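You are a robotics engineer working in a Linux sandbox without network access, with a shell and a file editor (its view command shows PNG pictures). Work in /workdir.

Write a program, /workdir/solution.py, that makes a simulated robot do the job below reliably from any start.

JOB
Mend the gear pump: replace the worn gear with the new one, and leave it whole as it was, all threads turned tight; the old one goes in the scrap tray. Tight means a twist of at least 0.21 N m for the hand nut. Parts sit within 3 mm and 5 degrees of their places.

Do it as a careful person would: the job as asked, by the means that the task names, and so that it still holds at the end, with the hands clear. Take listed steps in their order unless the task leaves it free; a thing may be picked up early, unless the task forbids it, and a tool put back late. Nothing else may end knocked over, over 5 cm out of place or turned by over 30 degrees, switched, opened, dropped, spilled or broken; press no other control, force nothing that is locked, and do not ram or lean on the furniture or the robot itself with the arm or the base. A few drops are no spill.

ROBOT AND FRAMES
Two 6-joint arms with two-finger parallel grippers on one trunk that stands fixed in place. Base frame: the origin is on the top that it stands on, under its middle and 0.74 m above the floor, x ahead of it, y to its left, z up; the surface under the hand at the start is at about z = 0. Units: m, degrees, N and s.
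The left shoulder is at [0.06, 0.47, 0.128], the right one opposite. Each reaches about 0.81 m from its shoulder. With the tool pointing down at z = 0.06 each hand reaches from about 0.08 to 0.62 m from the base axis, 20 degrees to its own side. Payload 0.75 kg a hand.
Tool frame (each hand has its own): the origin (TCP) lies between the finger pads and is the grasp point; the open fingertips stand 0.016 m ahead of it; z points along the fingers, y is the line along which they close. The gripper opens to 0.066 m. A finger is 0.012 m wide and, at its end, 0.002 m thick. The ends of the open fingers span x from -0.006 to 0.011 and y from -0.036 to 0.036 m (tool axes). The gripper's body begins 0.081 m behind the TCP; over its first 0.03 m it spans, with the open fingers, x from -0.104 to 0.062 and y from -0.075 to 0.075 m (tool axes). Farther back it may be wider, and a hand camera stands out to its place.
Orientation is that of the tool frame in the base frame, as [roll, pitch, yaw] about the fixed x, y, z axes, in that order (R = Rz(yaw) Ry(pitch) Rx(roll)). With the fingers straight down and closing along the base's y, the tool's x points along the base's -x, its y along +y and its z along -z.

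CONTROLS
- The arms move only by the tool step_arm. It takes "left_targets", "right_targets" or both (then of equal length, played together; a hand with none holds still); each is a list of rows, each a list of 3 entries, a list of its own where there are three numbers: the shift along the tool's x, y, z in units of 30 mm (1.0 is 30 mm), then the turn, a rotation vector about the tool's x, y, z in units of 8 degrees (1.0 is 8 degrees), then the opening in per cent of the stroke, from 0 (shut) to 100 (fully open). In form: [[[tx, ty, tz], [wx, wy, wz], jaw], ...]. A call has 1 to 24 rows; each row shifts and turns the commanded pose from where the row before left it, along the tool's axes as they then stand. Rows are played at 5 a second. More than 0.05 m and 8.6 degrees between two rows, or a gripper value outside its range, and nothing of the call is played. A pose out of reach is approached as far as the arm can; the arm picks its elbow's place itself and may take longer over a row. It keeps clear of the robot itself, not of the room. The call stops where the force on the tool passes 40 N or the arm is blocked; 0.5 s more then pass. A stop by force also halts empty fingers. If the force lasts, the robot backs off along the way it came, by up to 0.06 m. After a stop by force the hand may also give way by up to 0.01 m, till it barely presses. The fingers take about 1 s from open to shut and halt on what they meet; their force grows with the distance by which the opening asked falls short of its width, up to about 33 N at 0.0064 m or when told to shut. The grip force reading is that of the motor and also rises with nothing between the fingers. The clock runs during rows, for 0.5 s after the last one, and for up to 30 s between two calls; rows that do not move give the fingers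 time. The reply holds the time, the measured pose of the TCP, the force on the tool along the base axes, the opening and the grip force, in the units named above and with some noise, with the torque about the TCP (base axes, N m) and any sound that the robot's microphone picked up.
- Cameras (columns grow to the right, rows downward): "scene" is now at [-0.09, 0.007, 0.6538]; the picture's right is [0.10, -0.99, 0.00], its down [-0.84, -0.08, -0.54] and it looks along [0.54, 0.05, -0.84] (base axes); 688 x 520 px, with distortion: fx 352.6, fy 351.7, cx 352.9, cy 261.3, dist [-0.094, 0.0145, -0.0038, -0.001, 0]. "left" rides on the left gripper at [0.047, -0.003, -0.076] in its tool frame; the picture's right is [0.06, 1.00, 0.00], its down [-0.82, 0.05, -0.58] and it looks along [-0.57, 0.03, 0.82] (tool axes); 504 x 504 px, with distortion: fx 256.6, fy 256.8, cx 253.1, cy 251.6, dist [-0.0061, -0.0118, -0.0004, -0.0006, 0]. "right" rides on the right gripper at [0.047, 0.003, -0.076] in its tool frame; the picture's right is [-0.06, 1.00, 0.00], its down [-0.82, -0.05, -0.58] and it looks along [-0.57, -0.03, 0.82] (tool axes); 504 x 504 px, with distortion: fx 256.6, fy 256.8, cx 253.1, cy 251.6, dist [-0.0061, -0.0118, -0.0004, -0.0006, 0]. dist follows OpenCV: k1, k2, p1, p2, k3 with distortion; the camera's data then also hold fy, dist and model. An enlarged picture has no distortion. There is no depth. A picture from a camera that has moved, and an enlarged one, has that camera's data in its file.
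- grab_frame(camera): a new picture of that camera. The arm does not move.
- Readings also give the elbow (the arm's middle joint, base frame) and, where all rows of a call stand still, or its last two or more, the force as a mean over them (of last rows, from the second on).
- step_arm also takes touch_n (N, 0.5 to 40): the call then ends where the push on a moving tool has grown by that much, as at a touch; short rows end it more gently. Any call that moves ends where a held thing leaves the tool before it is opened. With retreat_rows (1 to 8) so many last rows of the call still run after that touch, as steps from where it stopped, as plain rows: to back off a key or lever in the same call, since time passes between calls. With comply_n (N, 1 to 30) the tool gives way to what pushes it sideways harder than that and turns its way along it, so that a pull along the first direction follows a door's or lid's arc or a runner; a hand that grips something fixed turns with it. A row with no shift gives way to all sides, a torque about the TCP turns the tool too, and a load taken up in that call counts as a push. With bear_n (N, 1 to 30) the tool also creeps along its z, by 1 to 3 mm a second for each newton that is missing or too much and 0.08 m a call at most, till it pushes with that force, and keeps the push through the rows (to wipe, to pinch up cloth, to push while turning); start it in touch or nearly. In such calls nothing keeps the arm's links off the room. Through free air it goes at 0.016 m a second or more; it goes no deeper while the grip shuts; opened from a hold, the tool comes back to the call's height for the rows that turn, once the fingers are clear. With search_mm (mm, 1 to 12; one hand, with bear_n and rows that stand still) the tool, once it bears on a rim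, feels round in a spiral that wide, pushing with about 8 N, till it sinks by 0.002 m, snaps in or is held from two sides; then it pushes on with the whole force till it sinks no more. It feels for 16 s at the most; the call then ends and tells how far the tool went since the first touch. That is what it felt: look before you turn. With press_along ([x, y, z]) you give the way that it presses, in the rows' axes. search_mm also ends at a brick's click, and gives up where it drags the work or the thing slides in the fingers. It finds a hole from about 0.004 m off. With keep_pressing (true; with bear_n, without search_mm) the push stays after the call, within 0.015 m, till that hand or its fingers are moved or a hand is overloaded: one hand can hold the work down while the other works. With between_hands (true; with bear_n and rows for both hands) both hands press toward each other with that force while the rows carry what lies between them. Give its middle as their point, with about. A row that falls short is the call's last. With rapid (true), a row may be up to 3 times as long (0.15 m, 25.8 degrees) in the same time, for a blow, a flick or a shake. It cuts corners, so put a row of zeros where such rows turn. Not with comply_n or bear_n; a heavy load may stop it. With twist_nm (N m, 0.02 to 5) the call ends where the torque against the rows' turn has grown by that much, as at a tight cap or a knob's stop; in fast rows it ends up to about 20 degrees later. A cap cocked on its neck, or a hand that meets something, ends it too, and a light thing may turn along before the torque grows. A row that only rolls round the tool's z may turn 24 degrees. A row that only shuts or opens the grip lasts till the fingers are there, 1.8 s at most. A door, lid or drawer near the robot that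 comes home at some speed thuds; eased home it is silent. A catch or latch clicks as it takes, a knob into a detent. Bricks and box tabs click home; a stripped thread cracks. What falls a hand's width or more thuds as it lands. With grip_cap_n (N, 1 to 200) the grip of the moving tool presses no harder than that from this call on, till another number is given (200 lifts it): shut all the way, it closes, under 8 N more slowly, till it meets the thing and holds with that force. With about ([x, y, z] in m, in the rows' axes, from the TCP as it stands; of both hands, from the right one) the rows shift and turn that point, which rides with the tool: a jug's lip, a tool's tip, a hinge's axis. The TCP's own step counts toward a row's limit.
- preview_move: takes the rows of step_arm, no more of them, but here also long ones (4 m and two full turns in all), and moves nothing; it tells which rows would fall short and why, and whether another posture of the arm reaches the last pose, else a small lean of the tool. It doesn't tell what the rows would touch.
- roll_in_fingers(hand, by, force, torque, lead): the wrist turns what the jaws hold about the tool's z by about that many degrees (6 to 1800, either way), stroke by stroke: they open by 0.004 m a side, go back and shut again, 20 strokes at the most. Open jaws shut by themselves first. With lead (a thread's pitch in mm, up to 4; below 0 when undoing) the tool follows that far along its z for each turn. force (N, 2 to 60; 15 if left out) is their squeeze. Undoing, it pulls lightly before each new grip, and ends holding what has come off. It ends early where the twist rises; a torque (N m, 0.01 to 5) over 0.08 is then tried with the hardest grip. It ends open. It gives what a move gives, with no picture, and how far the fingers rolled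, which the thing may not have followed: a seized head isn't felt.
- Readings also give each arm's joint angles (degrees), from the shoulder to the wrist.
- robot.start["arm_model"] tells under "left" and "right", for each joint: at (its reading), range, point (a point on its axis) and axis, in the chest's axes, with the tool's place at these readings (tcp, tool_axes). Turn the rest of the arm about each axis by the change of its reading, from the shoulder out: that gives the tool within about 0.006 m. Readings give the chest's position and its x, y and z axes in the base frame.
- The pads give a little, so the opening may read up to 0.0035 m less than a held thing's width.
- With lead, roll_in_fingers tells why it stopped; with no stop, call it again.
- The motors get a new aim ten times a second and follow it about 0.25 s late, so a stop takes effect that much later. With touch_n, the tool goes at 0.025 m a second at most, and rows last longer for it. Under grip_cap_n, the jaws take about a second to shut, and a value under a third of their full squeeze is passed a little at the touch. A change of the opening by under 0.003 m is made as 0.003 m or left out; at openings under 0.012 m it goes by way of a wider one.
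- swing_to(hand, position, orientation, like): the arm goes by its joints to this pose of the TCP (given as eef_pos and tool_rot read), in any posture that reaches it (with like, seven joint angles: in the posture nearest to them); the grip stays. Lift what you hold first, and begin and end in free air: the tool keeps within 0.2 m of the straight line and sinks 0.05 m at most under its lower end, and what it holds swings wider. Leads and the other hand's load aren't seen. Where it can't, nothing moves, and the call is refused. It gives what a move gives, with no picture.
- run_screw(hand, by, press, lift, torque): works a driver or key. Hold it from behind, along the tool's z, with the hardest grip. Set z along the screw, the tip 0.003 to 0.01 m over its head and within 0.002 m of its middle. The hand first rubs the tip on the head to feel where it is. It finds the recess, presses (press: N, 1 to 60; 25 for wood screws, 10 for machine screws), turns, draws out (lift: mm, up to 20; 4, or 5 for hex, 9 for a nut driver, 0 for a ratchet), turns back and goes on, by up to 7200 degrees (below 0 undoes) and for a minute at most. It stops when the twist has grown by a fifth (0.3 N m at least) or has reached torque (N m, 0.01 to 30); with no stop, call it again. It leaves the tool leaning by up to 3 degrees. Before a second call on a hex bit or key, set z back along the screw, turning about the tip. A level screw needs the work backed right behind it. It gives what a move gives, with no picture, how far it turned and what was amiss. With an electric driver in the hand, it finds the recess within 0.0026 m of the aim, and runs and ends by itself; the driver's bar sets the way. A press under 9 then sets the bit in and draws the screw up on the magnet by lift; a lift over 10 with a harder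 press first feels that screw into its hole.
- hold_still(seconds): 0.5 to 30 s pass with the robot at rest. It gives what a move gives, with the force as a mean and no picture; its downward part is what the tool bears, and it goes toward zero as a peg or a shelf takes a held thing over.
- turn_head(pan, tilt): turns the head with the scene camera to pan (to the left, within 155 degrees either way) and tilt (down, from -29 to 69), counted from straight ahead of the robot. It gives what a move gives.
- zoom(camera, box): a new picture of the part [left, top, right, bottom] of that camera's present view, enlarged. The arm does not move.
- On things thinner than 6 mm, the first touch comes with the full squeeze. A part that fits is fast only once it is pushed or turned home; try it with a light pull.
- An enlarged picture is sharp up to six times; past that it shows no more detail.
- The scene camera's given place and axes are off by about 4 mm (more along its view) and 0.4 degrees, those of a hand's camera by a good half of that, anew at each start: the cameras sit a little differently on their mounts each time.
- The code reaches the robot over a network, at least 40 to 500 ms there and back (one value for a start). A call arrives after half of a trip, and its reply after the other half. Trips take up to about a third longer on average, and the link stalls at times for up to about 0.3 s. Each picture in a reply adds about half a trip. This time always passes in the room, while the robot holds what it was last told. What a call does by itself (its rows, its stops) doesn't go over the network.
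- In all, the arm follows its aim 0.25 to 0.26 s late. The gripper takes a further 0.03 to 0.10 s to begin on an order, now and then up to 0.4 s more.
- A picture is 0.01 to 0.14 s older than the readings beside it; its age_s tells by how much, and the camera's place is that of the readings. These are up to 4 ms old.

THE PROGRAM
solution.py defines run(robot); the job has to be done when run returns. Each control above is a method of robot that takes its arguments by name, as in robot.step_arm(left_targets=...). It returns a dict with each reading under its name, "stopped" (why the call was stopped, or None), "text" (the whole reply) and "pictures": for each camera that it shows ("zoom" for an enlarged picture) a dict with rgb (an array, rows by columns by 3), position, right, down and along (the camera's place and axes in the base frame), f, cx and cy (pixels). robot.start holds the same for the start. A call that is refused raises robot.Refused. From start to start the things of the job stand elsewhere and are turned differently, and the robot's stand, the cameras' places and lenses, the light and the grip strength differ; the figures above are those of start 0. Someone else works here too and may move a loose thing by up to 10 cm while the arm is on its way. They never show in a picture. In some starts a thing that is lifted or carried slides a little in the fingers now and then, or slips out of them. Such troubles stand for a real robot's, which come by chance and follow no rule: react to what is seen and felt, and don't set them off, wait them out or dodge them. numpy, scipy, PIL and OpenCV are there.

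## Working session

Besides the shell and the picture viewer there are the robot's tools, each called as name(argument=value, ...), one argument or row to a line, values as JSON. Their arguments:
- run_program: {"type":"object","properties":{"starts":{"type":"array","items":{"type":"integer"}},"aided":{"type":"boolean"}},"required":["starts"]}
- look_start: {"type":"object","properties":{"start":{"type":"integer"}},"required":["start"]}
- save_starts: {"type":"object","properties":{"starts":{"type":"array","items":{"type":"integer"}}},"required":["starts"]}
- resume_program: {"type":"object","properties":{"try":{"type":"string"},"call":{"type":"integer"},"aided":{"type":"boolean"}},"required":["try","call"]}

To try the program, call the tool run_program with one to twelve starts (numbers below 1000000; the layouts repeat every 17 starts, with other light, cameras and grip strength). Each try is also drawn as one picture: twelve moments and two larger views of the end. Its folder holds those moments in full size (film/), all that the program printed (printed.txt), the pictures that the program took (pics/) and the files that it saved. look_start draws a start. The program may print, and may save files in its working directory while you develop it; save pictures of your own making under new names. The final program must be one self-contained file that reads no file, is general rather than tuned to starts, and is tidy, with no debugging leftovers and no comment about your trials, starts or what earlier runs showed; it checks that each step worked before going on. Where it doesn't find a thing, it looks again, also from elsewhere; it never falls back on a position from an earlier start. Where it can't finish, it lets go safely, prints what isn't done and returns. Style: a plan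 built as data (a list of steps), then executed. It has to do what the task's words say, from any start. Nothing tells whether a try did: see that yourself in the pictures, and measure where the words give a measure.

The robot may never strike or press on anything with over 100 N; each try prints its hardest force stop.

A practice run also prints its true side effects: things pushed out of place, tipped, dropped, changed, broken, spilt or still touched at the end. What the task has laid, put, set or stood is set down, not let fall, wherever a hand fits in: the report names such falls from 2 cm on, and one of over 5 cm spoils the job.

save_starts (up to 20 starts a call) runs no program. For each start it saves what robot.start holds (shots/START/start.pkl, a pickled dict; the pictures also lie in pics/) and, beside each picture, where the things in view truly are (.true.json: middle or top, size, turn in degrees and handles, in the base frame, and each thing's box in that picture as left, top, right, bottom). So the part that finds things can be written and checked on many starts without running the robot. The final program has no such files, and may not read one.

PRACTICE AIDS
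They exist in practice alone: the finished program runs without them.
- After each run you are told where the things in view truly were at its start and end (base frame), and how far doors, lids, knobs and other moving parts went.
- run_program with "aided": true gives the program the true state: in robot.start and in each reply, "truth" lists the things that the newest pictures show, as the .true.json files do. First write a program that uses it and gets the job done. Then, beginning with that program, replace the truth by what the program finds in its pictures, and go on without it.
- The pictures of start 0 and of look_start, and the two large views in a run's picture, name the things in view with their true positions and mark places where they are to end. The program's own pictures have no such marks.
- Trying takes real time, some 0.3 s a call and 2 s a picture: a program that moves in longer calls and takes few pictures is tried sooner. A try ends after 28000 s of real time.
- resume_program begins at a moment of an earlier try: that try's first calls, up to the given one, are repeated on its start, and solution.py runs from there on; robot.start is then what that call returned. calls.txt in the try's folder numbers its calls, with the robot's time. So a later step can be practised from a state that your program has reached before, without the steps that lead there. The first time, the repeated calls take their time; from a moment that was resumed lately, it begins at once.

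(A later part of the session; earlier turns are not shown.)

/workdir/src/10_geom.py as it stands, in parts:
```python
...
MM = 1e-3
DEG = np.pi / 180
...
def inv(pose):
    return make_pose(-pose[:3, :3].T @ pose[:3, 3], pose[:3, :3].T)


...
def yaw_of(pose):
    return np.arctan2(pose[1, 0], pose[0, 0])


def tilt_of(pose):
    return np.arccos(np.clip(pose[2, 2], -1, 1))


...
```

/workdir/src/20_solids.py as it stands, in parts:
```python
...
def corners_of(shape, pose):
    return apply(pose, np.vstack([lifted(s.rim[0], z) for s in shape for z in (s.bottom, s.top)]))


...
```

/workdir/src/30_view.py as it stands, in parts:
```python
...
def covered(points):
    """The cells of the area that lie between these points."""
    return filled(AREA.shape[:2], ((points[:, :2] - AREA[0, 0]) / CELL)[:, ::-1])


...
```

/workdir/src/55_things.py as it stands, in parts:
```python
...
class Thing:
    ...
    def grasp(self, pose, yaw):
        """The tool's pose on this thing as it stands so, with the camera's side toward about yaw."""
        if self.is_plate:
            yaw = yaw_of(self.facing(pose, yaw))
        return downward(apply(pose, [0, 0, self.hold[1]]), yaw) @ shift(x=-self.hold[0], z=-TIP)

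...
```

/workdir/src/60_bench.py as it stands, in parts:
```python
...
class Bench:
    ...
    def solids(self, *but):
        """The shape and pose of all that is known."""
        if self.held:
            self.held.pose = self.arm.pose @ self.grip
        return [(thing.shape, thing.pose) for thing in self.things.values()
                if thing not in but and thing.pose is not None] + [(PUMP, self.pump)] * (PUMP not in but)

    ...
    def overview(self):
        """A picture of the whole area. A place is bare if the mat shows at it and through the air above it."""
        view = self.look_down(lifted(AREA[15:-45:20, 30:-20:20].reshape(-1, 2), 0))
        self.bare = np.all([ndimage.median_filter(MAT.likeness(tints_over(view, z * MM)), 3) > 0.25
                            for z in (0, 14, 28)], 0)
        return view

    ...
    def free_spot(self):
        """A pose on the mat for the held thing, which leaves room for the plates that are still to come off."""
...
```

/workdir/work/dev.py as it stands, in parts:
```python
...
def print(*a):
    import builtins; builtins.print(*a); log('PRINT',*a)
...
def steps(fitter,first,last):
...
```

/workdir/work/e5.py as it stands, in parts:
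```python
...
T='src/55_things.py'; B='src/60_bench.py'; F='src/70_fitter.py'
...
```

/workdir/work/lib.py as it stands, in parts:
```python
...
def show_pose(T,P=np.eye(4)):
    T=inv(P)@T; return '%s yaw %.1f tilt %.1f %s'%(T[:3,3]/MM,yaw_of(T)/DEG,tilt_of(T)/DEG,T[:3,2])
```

View /workdir/work/a.png

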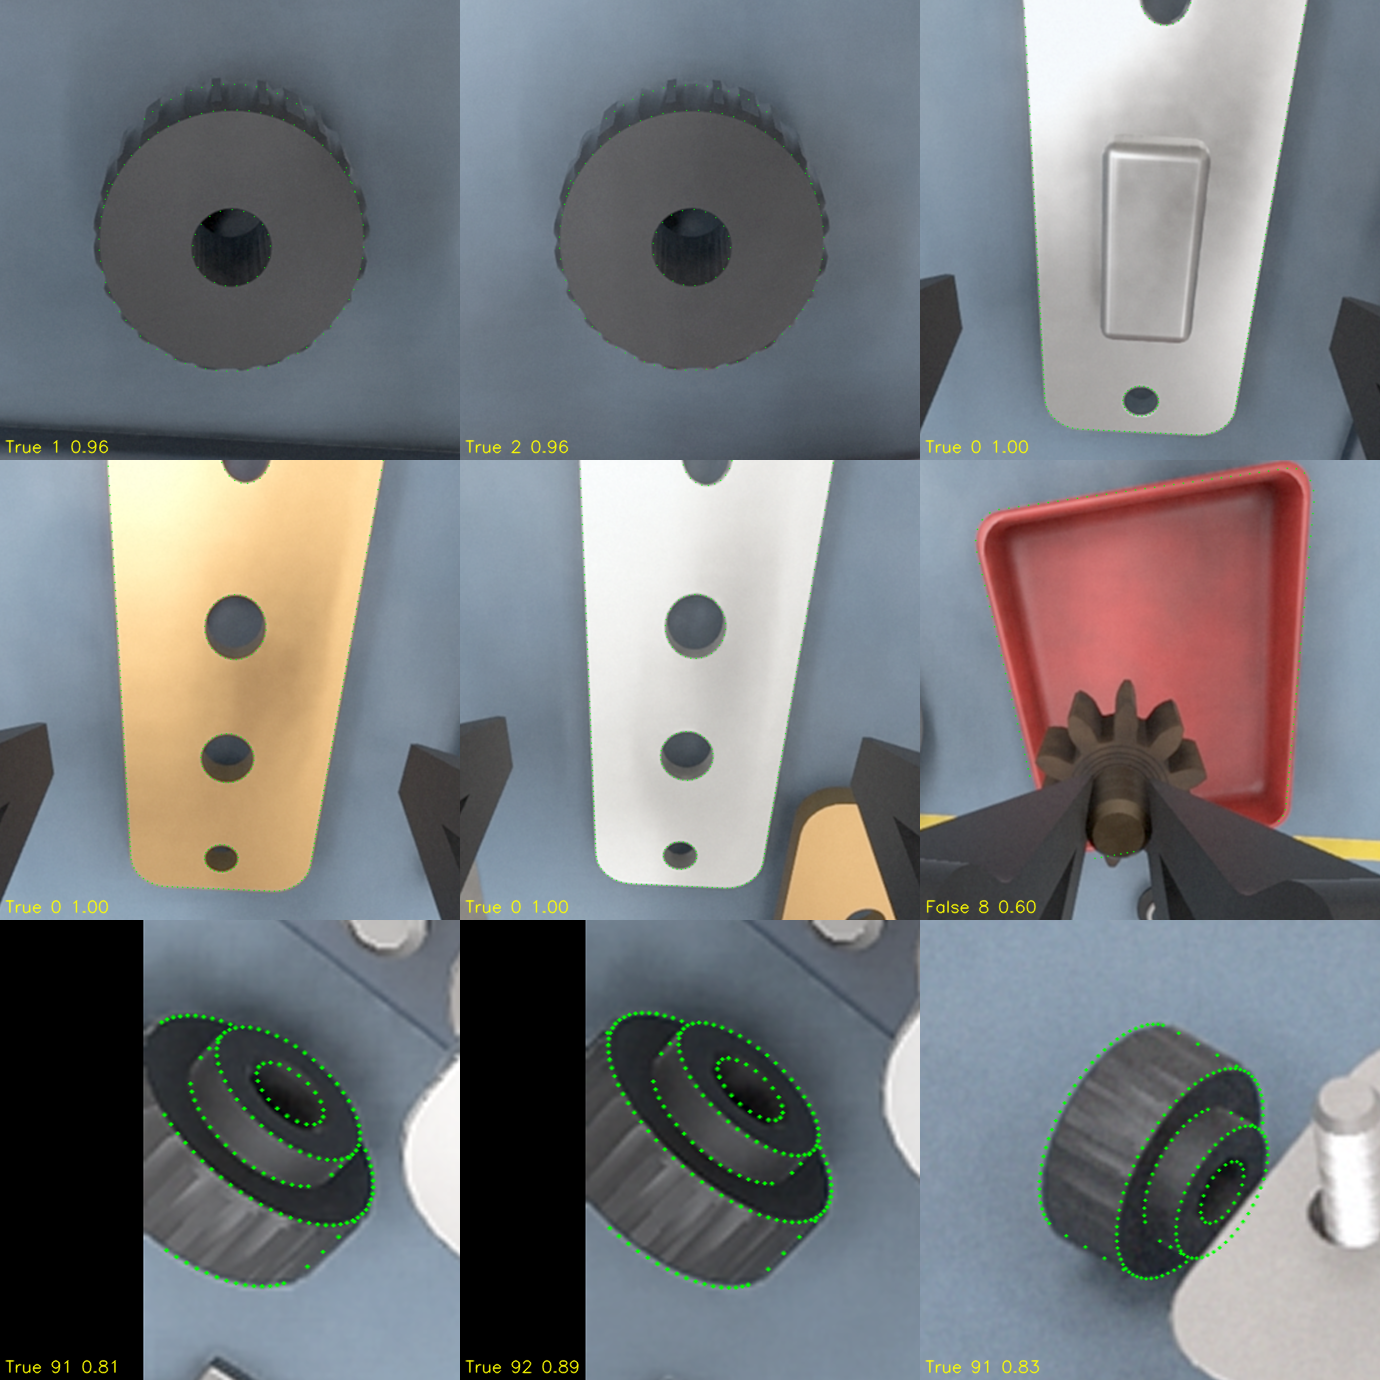

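```bash
cd /workdir; cat > work/j3.py <<'E'
ATTEMPTS=2
def job(fitter,first):
    if not steps(fitter,0,1): return
    b=fitter.bench; T=b.things
    for n in ('tray','new gear'): print(n, None if T[n].pose is None else (T[n].centre/MM, yaw_of(T[n].pose)/DEG, tilt_of(T[n].pose)/DEG))
    for t in G.robot.start['truth']:
        if 'tray' in t['name'] or 'new' in t['name']: print('  true',t['name'],t.get('centre',t.get('top')),t['yaw'])
    view=b.overview(); b.overview=lambda:view
    im=np.dstack([b.bare*120+60]*3).astype(np.uint8); im[b.leaflet_gap<0]=(255,255,255)
    for n in ('left nut','right nut','cover','bearing plate','wear plate'):
        th=T[n]; b.held=th; b.grip=inv(th.grasp(np.eye(4),0)); t0=time.process_time()
        try: spot=b.free_spot()
        except Trouble as e: print(n,e); b.held=None; continue
        b.held=None; th.pose=spot; print(n,show_pose(spot),'%.1fs'%(time.process_time()-t0))
    for k,(s,p) in enumerate(b.solids()): im[covered(corners_of(s,p))]//=np.array([1,1,3],np.uint8)
    cv2.imwrite('bare.png',im[::-1,::-1]); cv2.imwrite('over.png',view.rgb[...,::-1])
E
./mk j3
```

```text
1833 solution.py
```

run_program(
  starts=[0,1,2,3,4,5,6,7,8,9,10,11],
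  aided=true,
)

```text
start 0: the program ran to its end; ended at 17 s after 13 calls; force stops 0; side effects: none; picture: runs/020_start0/film.png
truly, at the start (base frame, m): new gear middle [0.191, 0.278, 0.025], turned -36.0 degrees; wear plate middle [0.26, 0.272, 0.052], turned -90.0 degrees; bearing plate middle [0.26, 0.272, 0.061], turned -90.0 degrees; pump cover middle [0.26, 0.272, 0.077], turned -90.0 degrees; hand nut middle [0.26, 0.318, 0.084], turned -90.0 degrees; hand nut middle [0.26, 0.226, 0.084], turned -90.0 degrees; scrap tray top [0.206, 0.076, 0.004], turned -100.0 degrees; stirrer gland middle [0.262, -0.669, 0.077], turned -90.0 degrees; stem thermometer middle [0.2, -0.669, 0.049], turned -90.0 degrees; leaflet middle [0.556, 0.26, 0.133], turned -84.0 degrees; leaflet middle [0.539, -0.308, 0.133], turned -90.0 degrees; paddle stirrer middle [0.475, -0.765, 0.09], turned -90.0 degrees; scrap tray middle [0.206, 0.076, 0.018], turned -100.0 degrees
truly, at the end (base frame, m): new gear middle [0.191, 0.278, 0.025], turned -36.0 degrees; wear plate middle [0.26, 0.272, 0.052], turned -90.0 degrees; bearing plate middle [0.26, 0.272, 0.061], turned -90.0 degrees; pump cover middle [0.26, 0.272, 0.077], turned -90.0 degrees; hand nut middle [0.26, 0.318, 0.084], turned -90.0 degrees; hand nut middle [0.26, 0.226, 0.084], turned -90.0 degrees; scrap tray top [0.206, 0.076, 0.004], turned -100.0 degrees; scrap tray middle [0.206, 0.076, 0.018], turned -100.0 degrees; leaflet middle [0.556, 0.26, 0.133], turned -84.0 degrees; stirrer gland middle [0.262, -0.669, 0.077], turned -90.0 degrees; stem thermometer middle [0.2, -0.669, 0.049], turned -90.0 degrees; centring ring middle [0.298, -0.052, 0.007], turned -90.0 degrees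; centring ring middle [0.226, -0.052, 0.007], turned -90.0 degrees; centring ring middle [0.37, -0.052, 0.007], turned -90.0 degrees; leaflet middle [0.539, -0.308, 0.133], turned -90.0 degrees; vent plug middle [0.315, -0.118, 0.024], turned -90.0 degrees
step 0 find the pump ok call 11 t 14.3 real 45
   checkpoint 1 at call 12
tray (array([216.13,  74.96,  13.51]), np.float64(79.79371094037035), np.float64(1.3958872200898849))
new gear (array([196.23, 275.59,  27.54]), np.float64(-143.72657251269956), np.float64(0.08791191499763208))
  true new gear [0.191, 0.278, 0.025] -36.0
  true scrap tray [0.206, 0.076, 0.004] -100.0
  true scrap tray [0.206, 0.076, 0.018] -100.0
left nut [105.63  27.95   0.  ] yaw -0.1 tilt [0. 0.] 0.5s
right nut [-110.43  -25.79    0.  ] yaw -0.1 tilt [0. 0.] 0.5s
cover [-38.23 142.12   0.  ] yaw -0.1 tilt [0. 0.] 0.1s
bearing plate [ -2.13 232.08   0.  ] yaw -0.1 tilt [0. 0.] 0.1s
wear plate [-140.15  208.24    0.  ] yaw 59.9 tilt [0. 0.] 0.2s
[ WARN:0@51.046] global loadsave.cpp:1063 imwrite_ Unsupported depth image for selected encoder is fallbacked to CV_8U.

start 1: the program ran to its end; ended at 20 s after 13 calls; force stops 0; side effects: none; picture: runs/020_start1/film.png
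truly, at the start (base frame, m): new gear middle [0.371, 0.276, 0.025], turned -87.0 degrees; wear plate middle [0.26, 0.272, 0.052], turned -90.0 degrees; bearing plate middle [0.26, 0.272, 0.061], turned -90.0 degrees; pump cover middle [0.26, 0.272, 0.077], turned -90.0 degrees; hand nut middle [0.26, 0.318, 0.084], turned -90.0 degrees; hand nut middle [0.26, 0.226, 0.084], turned -90.0 degrees; scrap tray top [0.163, 0.066, 0.004], turned -101.0 degrees; stirrer gland middle [0.262, -0.669, 0.077], turned -90.0 degrees; stem thermometer middle [0.2, -0.669, 0.049], turned -90.0 degrees; leaflet middle [0.539, -0.308, 0.133], turned -90.0 degrees; leaflet middle [0.548, 0.195, 0.133], turned -102.0 degrees; scrap tray middle [0.163, 0.066, 0.018], turned -101.0 degrees; paddle stirrer middle [0.475, -0.765, 0.09], turned -90.0 degrees
truly, at the end (base frame, m): new gear middle [0.371, 0.276, 0.025], turned -87.0 degrees; wear plate middle [0.26, 0.272, 0.052], turned -90.0 degrees; bearing plate middle [0.26, 0.272, 0.061], turned -90.0 degrees; pump cover middle [0.26, 0.272, 0.077], turned -90.0 degrees; hand nut middle [0.26, 0.318, 0.084], turned -90.0 degrees; hand nut middle [0.26, 0.226, 0.084], turned -90.0 degrees; scrap tray top [0.163, 0.066, 0.004], turned -101.0 degrees; scrap tray middle [0.163, 0.066, 0.018], turned -101.0 degrees; leaflet middle [0.548, 0.195, 0.133], turned -102.0 degrees; stirrer gland middle [0.262, -0.669, 0.077], turned -90.0 degrees; stem thermometer middle [0.2, -0.669, 0.049], turned -90.0 degrees; centring ring middle [0.226, -0.052, 0.007], turned -90.0 degrees; centring ring middle [0.298, -0.052, 0.007], turned -90.0 degrees; leaflet middle [0.539, -0.308, 0.133], turned -90.0 degrees; centring ring middle [0.37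, -0.052, 0.007], turned -90.0 degrees; vent plug middle [0.315, -0.118, 0.024], turned -90.0 degrees
step 0 find the pump ok call 11 t 16.2 real 49
   checkpoint 1 at call 12
tray (array([156.91,  69.68,  20.94]), np.float64(79.07611675564405), np.float64(2.399826207772423))
new gear (array([362.61, 278.5 ,  28.53]), np.float64(-158.5139936236749), np.float64(0.388197402225945))
  true new gear [0.371, 0.276, 0.025] -87.0
  true scrap tray [0.163, 0.066, 0.004] -101.0
  true scrap tray [0.163, 0.066, 0.018] -101.0
left nut [-115.32   -1.96    0.  ] yaw -0.2 tilt [0. 0.] 0.4s
right nut [-90.92  93.94   0.  ] yaw -0.2 tilt [0. 0.] 0.3s
cover [  5.18 117.54   0.  ] yaw -0.2 tilt [0. 0.] 0.1s
bearing plate [-78.52 189.89   0.  ] yaw -0.2 tilt [0. 0.] 0.1s
wear plate [ -0.22 261.57   0.  ] yaw -0.2 tilt [0. 0.] 0.1s
[ WARN:0@55.854] global loadsave.cpp:1063 imwrite_ Unsupported depth image for selected encoder is fallbacked to CV_8U.

start 2: the program ran to its end; ended at 20 s after 13 calls; force stops 0; side effects: none; picture: runs/020_start2/film.png
truly, at the start (base frame, m): new gear middle [0.375, 0.333, 0.025], turned 86.0 degrees; wear plate middle [0.26, 0.222, 0.052], turned -90.0 degrees; bearing plate middle [0.26, 0.222, 0.061], turned -90.0 degrees; pump cover middle [0.26, 0.222, 0.077], turned -90.0 degrees; hand nut middle [0.26, 0.268, 0.084], turned -90.0 degrees; hand nut middle [0.26, 0.176, 0.084], turned -90.0 degrees; scrap tray top [0.232, 0.017, 0.004], turned -76.0 degrees; leaflet middle [0.539, -0.358, 0.133], turned -90.0 degrees; stirrer gland middle [0.262, -0.719, 0.077], turned -90.0 degrees; stem thermometer middle [0.2, -0.719, 0.049], turned -90.0 degrees; leaflet middle [0.566, 0.221, 0.133], turned -97.0 degrees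; vent plug middle [0.315, -0.168, 0.024], turned -90.0 degrees; hose nozzle middle [0.24, -0.172, 0.024], turned -90.0 degrees; vacuum sensor middle [0.39, -0.172, 0.026], turned -90.0 degrees
truly, at the end (base frame, m): new gear middle [0.375, 0.333, 0.025], turned 86.0 degrees; wear plate middle [0.26, 0.222, 0.052], turned -90.0 degrees; bearing plate middle [0.26, 0.222, 0.061], turned -90.0 degrees; pump cover middle [0.26, 0.222, 0.077], turned -90.0 degrees; hand nut middle [0.26, 0.268, 0.084], turned -90.0 degrees; hand nut middle [0.26, 0.176, 0.084], turned -90.0 degrees; scrap tray top [0.232, 0.017, 0.004], turned -76.0 degrees; scrap tray middle [0.232, 0.017, 0.018], turned -76.0 degrees; leaflet middle [0.566, 0.221, 0.133], turned -97.0 degrees; leaflet middle [0.539, -0.358, 0.133], turned -90.0 degrees; stirrer gland middle [0.262, -0.719, 0.077], turned -90.0 degrees; stem thermometer middle [0.2, -0.719, 0.049], turned -90.0 degrees; centring ring middle [0.226, -0.102, 0.007], turned -90.0 degrees; centring ring middle [0.298, -0.102, 0.007], turned -90.0 degrees; centring ring middle [0.37, -0.102, 0.007], turned -90.0 degrees; vent plug middle [0.315, -0.168, 0.024], turned -90.0 degrees
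step 0 find the pump ok call 11 t 16.5 real 47
   checkpoint 1 at call 12
tray (array([226.88,  21.41,  21.94]), np.float64(104.64866625765166), np.float64(0.6937604418489333))
new gear (array([363.98, 335.31,  33.71]), np.float64(14.278768806601583), np.float64(0.31216852435702847))
  true new gear [0.375, 0.333, 0.025] 86.0
  true scrap tray [0.232, 0.017, 0.004] -76.0
left nut [107.51  21.73   0.  ] yaw -0.5 tilt [0. 0.] 0.4s
right nut [-108.43   29.65    0.  ] yaw -0.5 tilt [0. 0.] 0.3s
cover [ 30.31 112.42   0.  ] yaw -0.5 tilt [0. 0.] 0.1s
bearing plate [-95.58 125.54   0.  ] yaw -60.5 tilt [0. 0.] 0.1s
wear plate [  1.11 202.68   0.  ] yaw -0.5 tilt [0. 0.] 0.1s
[ WARN:0@52.509] global loadsave.cpp:1063 imwrite_ Unsupported depth image for selected encoder is fallbacked to CV_8U.

start 3: the program ran to its end; ended at 17 s after 13 calls; force stops 0; side effects: none; picture: runs/020_start3/film.png
truly, at the start (base frame, m): new gear middle [0.355, 0.317, 0.025], turned 89.0 degrees; wear plate middle [0.26, 0.272, 0.052], turned -90.0 degrees; bearing plate middle [0.26, 0.272, 0.061], turned -90.0 degrees; pump cover middle [0.26, 0.272, 0.077], turned -90.0 degrees; hand nut middle [0.26, 0.318, 0.084], turned -90.0 degrees; hand nut middle [0.26, 0.226, 0.084], turned -90.0 degrees; scrap tray top [0.357, 0.085, 0.004], turned -101.0 degrees; stirrer gland middle [0.262, -0.669, 0.077], turned -90.0 degrees; stem thermometer middle [0.2, -0.669, 0.049], turned -90.0 degrees; leaflet middle [0.539, -0.308, 0.133], turned -90.0 degrees; leaflet middle [0.556, 0.274, 0.133], turned -93.0 degrees
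truly, at the end (base frame, m): new gear middle [0.355, 0.317, 0.025], turned 89.0 degrees; wear plate middle [0.26, 0.272, 0.052], turned -90.0 degrees; bearing plate middle [0.26, 0.272, 0.061], turned -90.0 degrees; pump cover middle [0.26, 0.272, 0.077], turned -90.0 degrees; hand nut middle [0.26, 0.318, 0.084], turned -90.0 degrees; hand nut middle [0.26, 0.226, 0.084], turned -90.0 degrees; scrap tray top [0.357, 0.085, 0.004], turned -101.0 degrees; scrap tray middle [0.357, 0.085, 0.018], turned -101.0 degrees; leaflet middle [0.556, 0.274, 0.133], turned -93.0 degrees; stirrer gland middle [0.262, -0.669, 0.077], turned -90.0 degrees; stem thermometer middle [0.2, -0.669, 0.049], turned -90.0 degrees; centring ring middle [0.298, -0.052, 0.007], turned -90.0 degrees; centring ring middle [0.226, -0.052, 0.007], turned -90.0 degrees; leaflet middle [0.539, -0.308, 0.133], turned -90.0 degrees; centring ring middle [0.37, -0.052, 0.007], turned -90.0 degrees; vent plug middle [0.315, -0.118, 0.024], turned -90.0 degrees
step 0 find the pump ok call 11 t 14.6 real 45
   checkpoint 1 at call 12
tray (array([343.83,  75.98,  32.54]), np.float64(-9.298333801704343), np.float64(13.793497938528382))
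new gear (array([353.93, 312.63,  25.17]), np.float64(-162.5446574482842), np.float64(0.34018621260579657))
  true new gear [0.355, 0.317, 0.025] 89.0
  true scrap tray [0.357, 0.085, 0.004] -101.0
left nut [102.72  20.4    0.  ] yaw -0.3 tilt [0. 0.] 0.4s
right nut [-101.41   -2.48    0.  ] yaw -0.3 tilt [0. 0.] 0.3s
cover [  1.25 116.96   0.  ] yaw -0.3 tilt [0. 0.] 0.1s
bearing plate [-137.01   69.71    0.  ] yaw 29.7 tilt [0. 0.] 0.1s
wear plate [-82.36 189.42   0.  ] yaw -0.3 tilt [0. 0.] 0.1s
[ WARN:0@51.477] global loadsave.cpp:1063 imwrite_ Unsupported depth image for selected encoder is fallbacked to CV_8U.

start 4: the program ran to its end; ended at 16 s after 13 calls; force stops 0; side effects: none; picture: runs/020_start4/film.png
truly, at the start (base frame, m): new gear middle [0.326, 0.478, 0.025], turned 168.0 degrees; wear plate middle [0.26, 0.322, 0.052], turned -90.0 degrees; bearing plate middle [0.26, 0.322, 0.061], turned -90.0 degrees; pump cover middle [0.26, 0.322, 0.077], turned -90.0 degrees; hand nut middle [0.26, 0.368, 0.084], turned -90.0 degrees; hand nut middle [0.26, 0.276, 0.084], turned -90.0 degrees; scrap tray top [0.222, 0.119, 0.004], turned -58.0 degrees; stirrer gland middle [0.262, -0.619, 0.077], turned -90.0 degrees; stem thermometer middle [0.2, -0.619, 0.049], turned -90.0 degrees; leaflet middle [0.564, 0.203, 0.133], turned -85.0 degrees; leaflet middle [0.539, -0.258, 0.133], turned -90.0 degrees; head plate middle [0.152, -0.745, 0.022], turned 90.0 degrees
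truly, at the end (base frame, m): new gear middle [0.326, 0.478, 0.025], turned 168.0 degrees; wear plate middle [0.26, 0.322, 0.052], turned -90.0 degrees; bearing plate middle [0.26, 0.322, 0.061], turned -90.0 degrees; pump cover middle [0.26, 0.322, 0.077], turned -90.0 degrees; hand nut middle [0.26, 0.368, 0.084], turned -90.0 degrees; hand nut middle [0.26, 0.276, 0.084], turned -90.0 degrees; scrap tray top [0.222, 0.119, 0.004], turned -58.0 degrees; scrap tray middle [0.222, 0.119, 0.018], turned -58.0 degrees; stirrer gland middle [0.262, -0.619, 0.077], turned -90.0 degrees; stem thermometer middle [0.2, -0.619, 0.049], turned -90.0 degrees; leaflet middle [0.564, 0.203, 0.133], turned -85.0 degrees; centring ring middle [0.226, -0.002, 0.007], turned -90.0 degrees; centring ring middle [0.298, -0.002, 0.007], turned -90.0 degrees; centring ring middle [0.37, -0.002, 0.007], turned -90.0 degrees; leaflet middle [0.539, -0.258, 0.133], turned -90.0 degrees; vent plug middle [0.315, -0.068, 0.024], turned -90.0 degrees
step 0 find the pump ok call 11 t 14.2 real 46
   checkpoint 1 at call 12
tray None
new gear (array([322.94, 484.13,  22.02]), np.float64(24.776420432822743), np.float64(0.23663374870711598))
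  true new gear [0.326, 0.478, 0.025] 168.0
  true scrap tray [0.222, 0.119, 0.004] -58.0
left nut [-129.47  124.48    0.  ] yaw -0.1 tilt [0. 0.] 0.3s
right nut [-99.54  52.45   0.  ] yaw -0.1 tilt [0. 0.] 0.3s
cover [-39.48 112.4    0.  ] yaw -0.1 tilt [0. 0.] 0.1s
bearing plate [-63.4  202.42   0.  ] yaw -0.1 tilt [0. 0.] 0.1s
wear plate [-189.41  196.53    0.  ] yaw 59.9 tilt [0. 0.] 0.1s
[ WARN:0@51.997] global loadsave.cpp:1063 imwrite_ Unsupported depth image for selected encoder is fallbacked to CV_8U.

start 5: the program ran to its end; ended at 20 s after 13 calls; force stops 0; side effects: none; picture: runs/020_start5/film.png
truly, at the start (base frame, m): new gear middle [0.323, 0.23, 0.025], turned 57.0 degrees; wear plate middle [0.26, 0.272, 0.052], turned -90.0 degrees; bearing plate middle [0.26, 0.272, 0.061], turned -90.0 degrees; pump cover middle [0.26, 0.272, 0.077], turned -90.0 degrees; hand nut middle [0.26, 0.318, 0.084], turned -90.0 degrees; hand nut middle [0.26, 0.226, 0.084], turned -90.0 degrees; scrap tray top [0.239, 0.055, 0.004], turned -83.0 degrees; stirrer gland middle [0.262, -0.669, 0.077], turned -90.0 degrees; stem thermometer middle [0.2, -0.669, 0.049], turned -90.0 degrees; leaflet middle [0.536, 0.34, 0.133], turned -91.0 degrees; leaflet middle [0.539, -0.308, 0.133], turned -90.0 degrees; scrap tray middle [0.239, 0.055, 0.018], turned -83.0 degrees
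truly, at the end (base frame, m): new gear middle [0.323, 0.23, 0.025], turned 57.0 degrees; wear plate middle [0.26, 0.272, 0.052], turned -90.0 degrees; bearing plate middle [0.26, 0.272, 0.061], turned -90.0 degrees; pump cover middle [0.26, 0.272, 0.077], turned -90.0 degrees; hand nut middle [0.26, 0.318, 0.084], turned -90.0 degrees; hand nut middle [0.26, 0.226, 0.084], turned -90.0 degrees; scrap tray top [0.239, 0.055, 0.004], turned -83.0 degrees; scrap tray middle [0.239, 0.055, 0.018], turned -83.0 degrees; leaflet middle [0.536, 0.34, 0.133], turned -91.0 degrees; stirrer gland middle [0.262, -0.669, 0.077], turned -90.0 degrees; stem thermometer middle [0.2, -0.669, 0.049], turned -90.0 degrees; centring ring middle [0.298, -0.052, 0.007], turned -90.0 degrees; centring ring middle [0.226, -0.052, 0.007], turned -90.0 degrees; leaflet middle [0.539, -0.308, 0.133], turned -90.0 degrees; centring ring middle [0.37, -0.052, 0.007], turned -90.0 degrees; vent plug middle [0.315, -0.118, 0.024], turned -90.0 degrees
step 0 find the pump ok call 11 t 16.6 real 48
   checkpoint 1 at call 12
tray (array([237.07,  52.6 ,  20.99]), np.float64(-83.09333319988806), np.float64(0.9522215344097775))
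new gear (array([323.6 , 228.53,  22.36]), np.float64(-159.12522480668866), np.float64(0.19347002944899336))
  true new gear [0.323, 0.23, 0.025] 57.0
  true scrap tray [0.239, 0.055, 0.004] -83.0
  true scrap tray [0.239, 0.055, 0.018] -83.0
left nut [-115.22   20.41    0.  ] yaw -0.1 tilt [0. 0.] 0.4s
right nut [106.78  20.06   0.  ] yaw -0.1 tilt [0. 0.] 0.4s
cover [ 16.93 116.2    0.  ] yaw -0.1 tilt [0. 0.] 0.1s
bearing plate [-109.06  122.4     0.  ] yaw -60.1 tilt [0. 0.] 0.1s
wear plate [ -6.93 206.24   0.  ] yaw -0.1 tilt [0. 0.] 0.1s
[ WARN:0@55.660] global loadsave.cpp:1063 imwrite_ Unsupported depth image for selected encoder is fallbacked to CV_8U.

start 6: the program ran to its end; ended at 22 s after 13 calls; force stops 0; side effects: none; picture: runs/020_start6/film.png
truly, at the start (base frame, m): new gear middle [0.346, 0.195, 0.025], turned -98.0 degrees; wear plate middle [0.26, 0.272, 0.052], turned -90.0 degrees; bearing plate middle [0.26, 0.272, 0.061], turned -90.0 degrees; pump cover middle [0.26, 0.272, 0.077], turned -90.0 degrees; hand nut middle [0.26, 0.318, 0.084], turned -90.0 degrees; hand nut middle [0.26, 0.226, 0.084], turned -90.0 degrees; scrap tray top [0.217, 0.099, 0.004], turned -107.0 degrees; leaflet middle [0.496, 0.29, 0.133], turned -91.0 degrees; stirrer gland middle [0.262, -0.669, 0.077], turned -90.0 degrees; stem thermometer middle [0.2, -0.669, 0.049], turned -90.0 degrees; leaflet middle [0.539, -0.308, 0.133], turned -90.0 degrees
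truly, at the end (base frame, m): new gear middle [0.346, 0.195, 0.025], turned -98.0 degrees; wear plate middle [0.26, 0.272, 0.052], turned -90.0 degrees; bearing plate middle [0.26, 0.272, 0.061], turned -90.0 degrees; pump cover middle [0.26, 0.272, 0.077], turned -90.0 degrees; hand nut middle [0.26, 0.318, 0.084], turned -90.0 degrees; hand nut middle [0.26, 0.226, 0.084], turned -90.0 degrees; scrap tray top [0.217, 0.099, 0.004], turned -107.0 degrees; scrap tray middle [0.217, 0.099, 0.018], turned -107.0 degrees; leaflet middle [0.496, 0.29, 0.133], turned -91.0 degrees; stirrer gland middle [0.262, -0.669, 0.077], turned -90.0 degrees; stem thermometer middle [0.2, -0.669, 0.049], turned -90.0 degrees; centring ring middle [0.298, -0.052, 0.007], turned -90.0 degrees; centring ring middle [0.226, -0.052, 0.007], turned -90.0 degrees; centring ring middle [0.37, -0.052, 0.007], turned -90.0 degrees; leaflet middle [0.539, -0.308, 0.133], turned -90.0 degrees; vent plug middle [0.315, -0.118, 0.024], turned -90.0 degrees
step 0 find the pump ok call 11 t 17.8 real 50
   checkpoint 1 at call 12
tray (array([222.71,  94.04,  19.57]), np.float64(73.25812132594851), np.float64(0.3619351205587292))
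new gear (array([351.92, 189.43,  26.16]), np.float64(45.60404762963345), np.float64(0.1776283119489957))
  true new gear [0.346, 0.195, 0.025] -98.0
  true scrap tray [0.217, 0.099, 0.004] -107.0
left nut [103.34  16.41   0.  ] yaw 0.2 tilt [0. 0.] 0.4s
right nut [-58.87  93.97   0.  ] yaw 0.2 tilt [0. 0.] 0.4s
cover [ 13.04 124.16   0.  ] yaw -29.8 tilt [0. 0.] 0.1s
bearing plate [-107.09  171.84    0.  ] yaw 30.2 tilt [0. 0.] 0.1s
wear plate [  0.75 232.13   0.  ] yaw -29.8 tilt [0. 0.] 0.1s
[ WARN:0@55.865] global loadsave.cpp:1063 imwrite_ Unsupported depth image for selected encoder is fallbacked to CV_8U.

start 7: the program ran to its end; ended at 16 s after 13 calls; force stops 0; side effects: none; picture: runs/020_start7/film.png
truly, at the start (base frame, m): new gear middle [0.187, 0.378, 0.025], turned -165.0 degrees; wear plate middle [0.26, 0.272, 0.052], turned -90.0 degrees; bearing plate middle [0.26, 0.272, 0.061], turned -90.0 degrees; pump cover middle [0.26, 0.272, 0.077], turned -90.0 degrees; hand nut middle [0.26, 0.318, 0.084], turned -90.0 degrees; hand nut middle [0.26, 0.226, 0.084], turned -90.0 degrees; scrap tray top [0.155, 0.102, 0.004], turned -121.0 degrees; stirrer gland middle [0.262, -0.669, 0.077], turned -90.0 degrees; stem thermometer middle [0.2, -0.669, 0.049], turned -90.0 degrees; leaflet middle [0.578, 0.197, 0.133], turned -78.0 degrees; leaflet middle [0.539, -0.308, 0.133], turned -90.0 degrees; scrap tray middle [0.155, 0.102, 0.018], turned -121.0 degrees; paddle stirrer middle [0.475, -0.765, 0.09], turned -90.0 degrees
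truly, at the end (base frame, m): new gear middle [0.187, 0.378, 0.025], turned -165.0 degrees; wear plate middle [0.26, 0.272, 0.052], turned -90.0 degrees; bearing plate middle [0.26, 0.272, 0.061], turned -90.0 degrees; pump cover middle [0.26, 0.272, 0.077], turned -90.0 degrees; hand nut middle [0.26, 0.318, 0.084], turned -90.0 degrees; hand nut middle [0.26, 0.226, 0.084], turned -90.0 degrees; scrap tray top [0.155, 0.102, 0.004], turned -121.0 degrees; scrap tray middle [0.155, 0.102, 0.018], turned -121.0 degrees; stirrer gland middle [0.262, -0.669, 0.077], turned -90.0 degrees; leaflet middle [0.578, 0.197, 0.133], turned -78.0 degrees; stem thermometer middle [0.2, -0.669, 0.049], turned -90.0 degrees; centring ring middle [0.226, -0.052, 0.007], turned -90.0 degrees; centring ring middle [0.298, -0.052, 0.007], turned -90.0 degrees; centring ring middle [0.37, -0.052, 0.007], turned -90.0 degrees; leaflet middle [0.539, -0.308, 0.133], turned -90.0 degrees; vent plug middle [0.315, -0.118, 0.024], turned -90.0 degrees
step 0 find the pump ok call 11 t 13.8 real 42
   checkpoint 1 at call 12
tray (array([151.89,  98.85,  16.94]), np.float64(-120.96081063917397), np.float64(0.6608566046248511))
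new gear (array([183.51, 374.3 ,  22.1 ]), np.float64(-128.46842246661055), np.float64(0.1892795922974249))
  true new gear [0.187, 0.378, 0.025] -165.0
  true scrap tray [0.155, 0.102, 0.004] -121.0
  true scrap tray [0.155, 0.102, 0.018] -121.0
left nut [-112.32  -25.88    0.  ] yaw 0.0 tilt [0. 0.] 0.3s
right nut [109.67  -7.74   0.  ] yaw 0.0 tilt [0. 0.] 0.3s
cover [  1.59 118.19   0.  ] yaw 0.0 tilt [0. 0.] 0.1s
bearing plate [  1.54 208.19   0.  ] yaw 0.0 tilt [0. 0.] 0.1s
wear plate [-202.32  -25.94    0.  ] yaw -30.0 tilt [0. 0.] 0.1s
[ WARN:0@46.333] global loadsave.cpp:1063 imwrite_ Unsupported depth image for selected encoder is fallbacked to CV_8U.

start 8: the program ran to its end; ended at 16 s after 13 calls; force stops 0; side effects: none; picture: runs/020_start8/film.png
truly, at the start (base frame, m): new gear middle [0.369, 0.367, 0.025], turned -126.0 degrees; wear plate middle [0.26, 0.272, 0.052], turned -90.0 degrees; bearing plate middle [0.26, 0.272, 0.061], turned -90.0 degrees; pump cover middle [0.26, 0.272, 0.077], turned -90.0 degrees; hand nut middle [0.26, 0.318, 0.084], turned -90.0 degrees; hand nut middle [0.26, 0.226, 0.084], turned -90.0 degrees; scrap tray top [0.174, 0.094, 0.004], turned -63.0 degrees; stirrer gland middle [0.262, -0.669, 0.077], turned -90.0 degrees; leaflet middle [0.574, 0.209, 0.133], turned -99.0 degrees; stem thermometer middle [0.2, -0.669, 0.049], turned -90.0 degrees; leaflet middle [0.539, -0.308, 0.133], turned -90.0 degrees; scrap tray middle [0.174, 0.094, 0.018], turned -63.0 degrees
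truly, at the end (base frame, m): new gear middle [0.369, 0.367, 0.025], turned -126.0 degrees; wear plate middle [0.26, 0.272, 0.052], turned -90.0 degrees; bearing plate middle [0.26, 0.272, 0.061], turned -90.0 degrees; pump cover middle [0.26, 0.272, 0.077], turned -90.0 degrees; hand nut middle [0.26, 0.318, 0.084], turned -90.0 degrees; hand nut middle [0.26, 0.226, 0.084], turned -90.0 degrees; scrap tray top [0.174, 0.094, 0.004], turned -63.0 degrees; scrap tray middle [0.174, 0.094, 0.018], turned -63.0 degrees; stirrer gland middle [0.262, -0.669, 0.077], turned -90.0 degrees; leaflet middle [0.574, 0.209, 0.133], turned -99.0 degrees; stem thermometer middle [0.2, -0.669, 0.049], turned -90.0 degrees; centring ring middle [0.226, -0.052, 0.007], turned -90.0 degrees; centring ring middle [0.298, -0.052, 0.007], turned -90.0 degrees; leaflet middle [0.539, -0.308, 0.133], turned -90.0 degrees; centring ring middle [0.37, -0.052, 0.007], turned -90.0 degrees; vent plug middle [0.315, -0.118, 0.024], turned -90.0 degrees
step 0 find the pump ok call 11 t 14.1 real 46
   checkpoint 1 at call 12
tray (array([173.31,  91.4 ,  19.43]), np.float64(116.77018255162388), np.float64(1.49980344533936))
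new gear (array([365.8 , 362.31,  27.37]), np.float64(162.253918906081), np.float64(0.14491502749714122))
  true new gear [0.369, 0.367, 0.025] -126.0
  true scrap tray [0.174, 0.094, 0.004] -63.0
  true scrap tray [0.174, 0.094, 0.018] -63.0
left nut [-114.68  -21.65    0.  ] yaw -0.0 tilt [0. 0.] 0.4s
right nut [107.35  20.21   0.  ] yaw -0.0 tilt [0. 0.] 0.3s
cover [ -0.59 116.28   0.  ] yaw -0.0 tilt [0. 0.] 0.1s
bearing plate [ -0.54 206.28   0.  ] yaw -0.0 tilt [0. 0.] 0.1s
wear plate [-120.51  242.36    0.  ] yaw 60.0 tilt [0. 0.] 0.2s
[ WARN:0@52.287] global loadsave.cpp:1063 imwrite_ Unsupported depth image for selected encoder is fallbacked to CV_8U.

start 9: the program ran to its end; ended at 17 s after 13 calls; force stops 0; side effects: none; picture: runs/020_start9/film.png
truly, at the start (base frame, m): new gear middle [0.303, 0.414, 0.025], turned 166.0 degrees; wear plate middle [0.26, 0.272, 0.052], turned -90.0 degrees; bearing plate middle [0.26, 0.272, 0.061], turned -90.0 degrees; pump cover middle [0.26, 0.272, 0.077], turned -90.0 degrees; hand nut middle [0.26, 0.318, 0.084], turned -90.0 degrees; hand nut middle [0.26, 0.226, 0.084], turned -90.0 degrees; scrap tray top [0.214, 0.071, 0.004], turned -124.0 degrees; leaflet middle [0.524, 0.283, 0.133], turned -89.0 degrees; stirrer gland middle [0.262, -0.669, 0.077], turned -90.0 degrees; stem thermometer middle [0.2, -0.669, 0.049], turned -90.0 degrees; scrap tray middle [0.214, 0.071, 0.018], turned -124.0 degrees; leaflet middle [0.539, -0.308, 0.133], turned -90.0 degrees; centring ring middle [0.298, -0.052, 0.007], turned -90.0 degrees; centring ring middle [0.37, -0.052, 0.007], turned -90.0 degrees
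truly, at the end (base frame, m): new gear middle [0.303, 0.414, 0.025], turned 166.0 degrees; wear plate middle [0.26, 0.272, 0.052], turned -90.0 degrees; bearing plate middle [0.26, 0.272, 0.061], turned -90.0 degrees; pump cover middle [0.26, 0.272, 0.077], turned -90.0 degrees; hand nut middle [0.26, 0.318, 0.084], turned -90.0 degrees; hand nut middle [0.26, 0.226, 0.084], turned -90.0 degrees; scrap tray top [0.214, 0.071, 0.004], turned -124.0 degrees; scrap tray middle [0.214, 0.071, 0.018], turned -124.0 degrees; leaflet middle [0.524, 0.283, 0.133], turned -89.0 degrees; stirrer gland middle [0.262, -0.669, 0.077], turned -90.0 degrees; stem thermometer middle [0.2, -0.669, 0.049], turned -90.0 degrees; centring ring middle [0.226, -0.052, 0.007], turned -90.0 degrees; centring ring middle [0.298, -0.052, 0.007], turned -90.0 degrees; leaflet middle [0.539, -0.308, 0.133], turned -90.0 degrees; centring ring middle [0.37, -0.052, 0.007], turned -90.0 degrees; vent plug middle [0.315, -0.118, 0.024], turned -90.0 degrees
step 0 find the pump ok call 11 t 14.4 real 45
   checkpoint 1 at call 12
tray (array([214.86,  72.81,  17.45]), np.float64(-124.03373726368476), np.float64(0.44394759601048595))
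new gear (array([300.62, 412.73,  26.94]), np.float64(57.712935804871094), np.float64(0.05791243157740591))
  true new gear [0.303, 0.414, 0.025] 166.0
  true scrap tray [0.214, 0.071, 0.004] -124.0
  true scrap tray [0.214, 0.071, 0.018] -124.0
left nut [-105.97  -21.23    0.  ] yaw -0.1 tilt [0. 0.] 0.4s
right nut [104.08  20.49   0.  ] yaw -0.1 tilt [0. 0.] 0.3s
cover [ 14.21 116.61   0.  ] yaw -0.1 tilt [0. 0.] 0.1s
bearing plate [-93.73 164.75   0.  ] yaw 29.9 tilt [0. 0.] 0.1s
wear plate [  2.39 254.62   0.  ] yaw -0.1 tilt [0. 0.] 0.1s
[ WARN:0@50.735] global loadsave.cpp:1063 imwrite_ Unsupported depth image for selected encoder is fallbacked to CV_8U.

start 10: the program ran to its end; ended at 18 s after 13 calls; force stops 0; side effects: none; picture: runs/020_start10/film.png
truly, at the start (base frame, m): new gear middle [0.207, 0.463, 0.025], turned 67.0 degrees; wear plate middle [0.26, 0.272, 0.052], turned -90.0 degrees; bearing plate middle [0.26, 0.272, 0.061], turned -90.0 degrees; pump cover middle [0.26, 0.272, 0.077], turned -90.0 degrees; hand nut middle [0.26, 0.318, 0.084], turned -90.0 degrees; hand nut middle [0.26, 0.226, 0.084], turned -90.0 degrees; scrap tray top [0.178, 0.065, 0.004], turned -76.0 degrees; stirrer gland middle [0.262, -0.669, 0.077], turned -90.0 degrees; stem thermometer middle [0.2, -0.669, 0.049], turned -90.0 degrees; leaflet middle [0.539, -0.308, 0.133], turned -90.0 degrees; leaflet middle [0.561, 0.157, 0.133], turned -108.0 degrees
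truly, at the end (base frame, m): new gear middle [0.207, 0.463, 0.025], turned 67.0 degrees; wear plate middle [0.26, 0.272, 0.052], turned -90.0 degrees; bearing plate middle [0.26, 0.272, 0.061], turned -90.0 degrees; pump cover middle [0.26, 0.272, 0.077], turned -90.0 degrees; hand nut middle [0.26, 0.318, 0.084], turned -90.0 degrees; hand nut middle [0.26, 0.226, 0.084], turned -90.0 degrees; scrap tray top [0.178, 0.065, 0.004], turned -76.0 degrees; scrap tray middle [0.178, 0.065, 0.018], turned -76.0 degrees; stirrer gland middle [0.262, -0.669, 0.077], turned -90.0 degrees; leaflet middle [0.561, 0.157, 0.133], turned -108.0 degrees; stem thermometer middle [0.2, -0.669, 0.049], turned -90.0 degrees; centring ring middle [0.226, -0.052, 0.007], turned -90.0 degrees; centring ring middle [0.298, -0.052, 0.007], turned -90.0 degrees; leaflet middle [0.539, -0.308, 0.133], turned -90.0 degrees; centring ring middle [0.37, -0.052, 0.007], turned -90.0 degrees; vent plug middle [0.315, -0.118, 0.024], turned -90.0 degrees
step 0 find the pump ok call 11 t 15.4 real 48
   checkpoint 1 at call 12
tray (array([175.31,  65.38,  22.91]), np.float64(103.64093696543134), np.float64(1.5337226796129513))
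new gear (array([208.5 , 459.37,  32.45]), np.float64(30.02642625608122), np.float64(0.36893160501009997))
  true new gear [0.207, 0.463, 0.025] 67.0
  true scrap tray [0.178, 0.065, 0.004] -76.0
left nut [104.1   18.76   0.  ] yaw 0.6 tilt [0. 0.] 0.3s
right nut [25.33 95.98  0.  ] yaw 0.6 tilt [0. 0.] 0.3s
cover [-58.84 113.15   0.  ] yaw 30.6 tilt [0. 0.] 0.1s
bearing plate [-71.79 209.03   0.  ] yaw 0.6 tilt [0. 0.] 0.1s
wear plate [-141.47  -25.67    0.  ] yaw 30.6 tilt [0. 0.] 0.1s
[ WARN:0@54.123] global loadsave.cpp:1063 imwrite_ Unsupported depth image for selected encoder is fallbacked to CV_8U.

start 11: the program ran to its end; ended at 17 s after 13 calls; force stops 0; side effects: none; picture: runs/020_start11/film.png
truly, at the start (base frame, m): new gear middle [0.352, 0.363, 0.025], turned -134.0 degrees; wear plate middle [0.26, 0.272, 0.052], turned -90.0 degrees; bearing plate middle [0.26, 0.272, 0.061], turned -90.0 degrees; pump cover middle [0.26, 0.272, 0.077], turned -90.0 degrees; hand nut middle [0.26, 0.318, 0.084], turned -90.0 degrees; hand nut middle [0.26, 0.226, 0.084], turned -90.0 degrees; scrap tray top [0.235, 0.084, 0.004], turned -59.0 degrees; stirrer gland middle [0.262, -0.669, 0.077], turned -90.0 degrees; stem thermometer middle [0.2, -0.669, 0.049], turned -90.0 degrees; leaflet middle [0.539, -0.308, 0.133], turned -90.0 degrees; leaflet middle [0.529, 0.142, 0.133], turned -86.0 degrees
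truly, at the end (base frame, m): new gear middle [0.352, 0.363, 0.025], turned -134.0 degrees; wear plate middle [0.26, 0.272, 0.052], turned -90.0 degrees; bearing plate middle [0.26, 0.272, 0.061], turned -90.0 degrees; pump cover middle [0.26, 0.272, 0.077], turned -90.0 degrees; hand nut middle [0.26, 0.318, 0.084], turned -90.0 degrees; hand nut middle [0.26, 0.226, 0.084], turned -90.0 degrees; scrap tray top [0.235, 0.084, 0.004], turned -59.0 degrees; scrap tray middle [0.235, 0.084, 0.018], turned -59.0 degrees; leaflet middle [0.529, 0.142, 0.133], turned -86.0 degrees; stirrer gland middle [0.262, -0.669, 0.077], turned -90.0 degrees; stem thermometer middle [0.2, -0.669, 0.049], turned -90.0 degrees; centring ring middle [0.226, -0.052, 0.007], turned -90.0 degrees; centring ring middle [0.298, -0.052, 0.007], turned -90.0 degrees; leaflet middle [0.539, -0.308, 0.133], turned -90.0 degrees; centring ring middle [0.37, -0.052, 0.007], turned -90.0 degrees; vent plug middle [0.315, -0.118, 0.024], turned -90.0 degrees
step 0 find the pump ok call 11 t 14.4 real 45
   checkpoint 1 at call 12
tray (array([237.38,  85.69,  15.03]), np.float64(-58.5406236220672), np.float64(1.359732204030949))
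new gear (array([350.55, 364.26,  29.05]), np.float64(-134.23424063660514), np.float64(0.2264891212682011))
  true new gear [0.352, 0.363, 0.025] -134.0
  true scrap tray [0.235, 0.084, 0.004] -59.0
left nut [-97.14  81.31   0.  ] yaw 0.1 tilt [0. 0.] 0.4s
right nut [100.94  15.55   0.  ] yaw 0.1 tilt [0. 0.] 0.3s
cover [ 10.81 117.44   0.  ] yaw 0.1 tilt [0. 0.] 0.1s
bearing plate [-97.24 165.31   0.  ] yaw 30.1 tilt [0. 0.] 0.1s
wear plate [ -1.35 255.42   0.  ] yaw 0.1 tilt [0. 0.] 0.1s
[ WARN:0@49.583] global loadsave.cpp:1063 imwrite_ Unsupported depth image for selected encoder is fallbacked to CV_8U.
```

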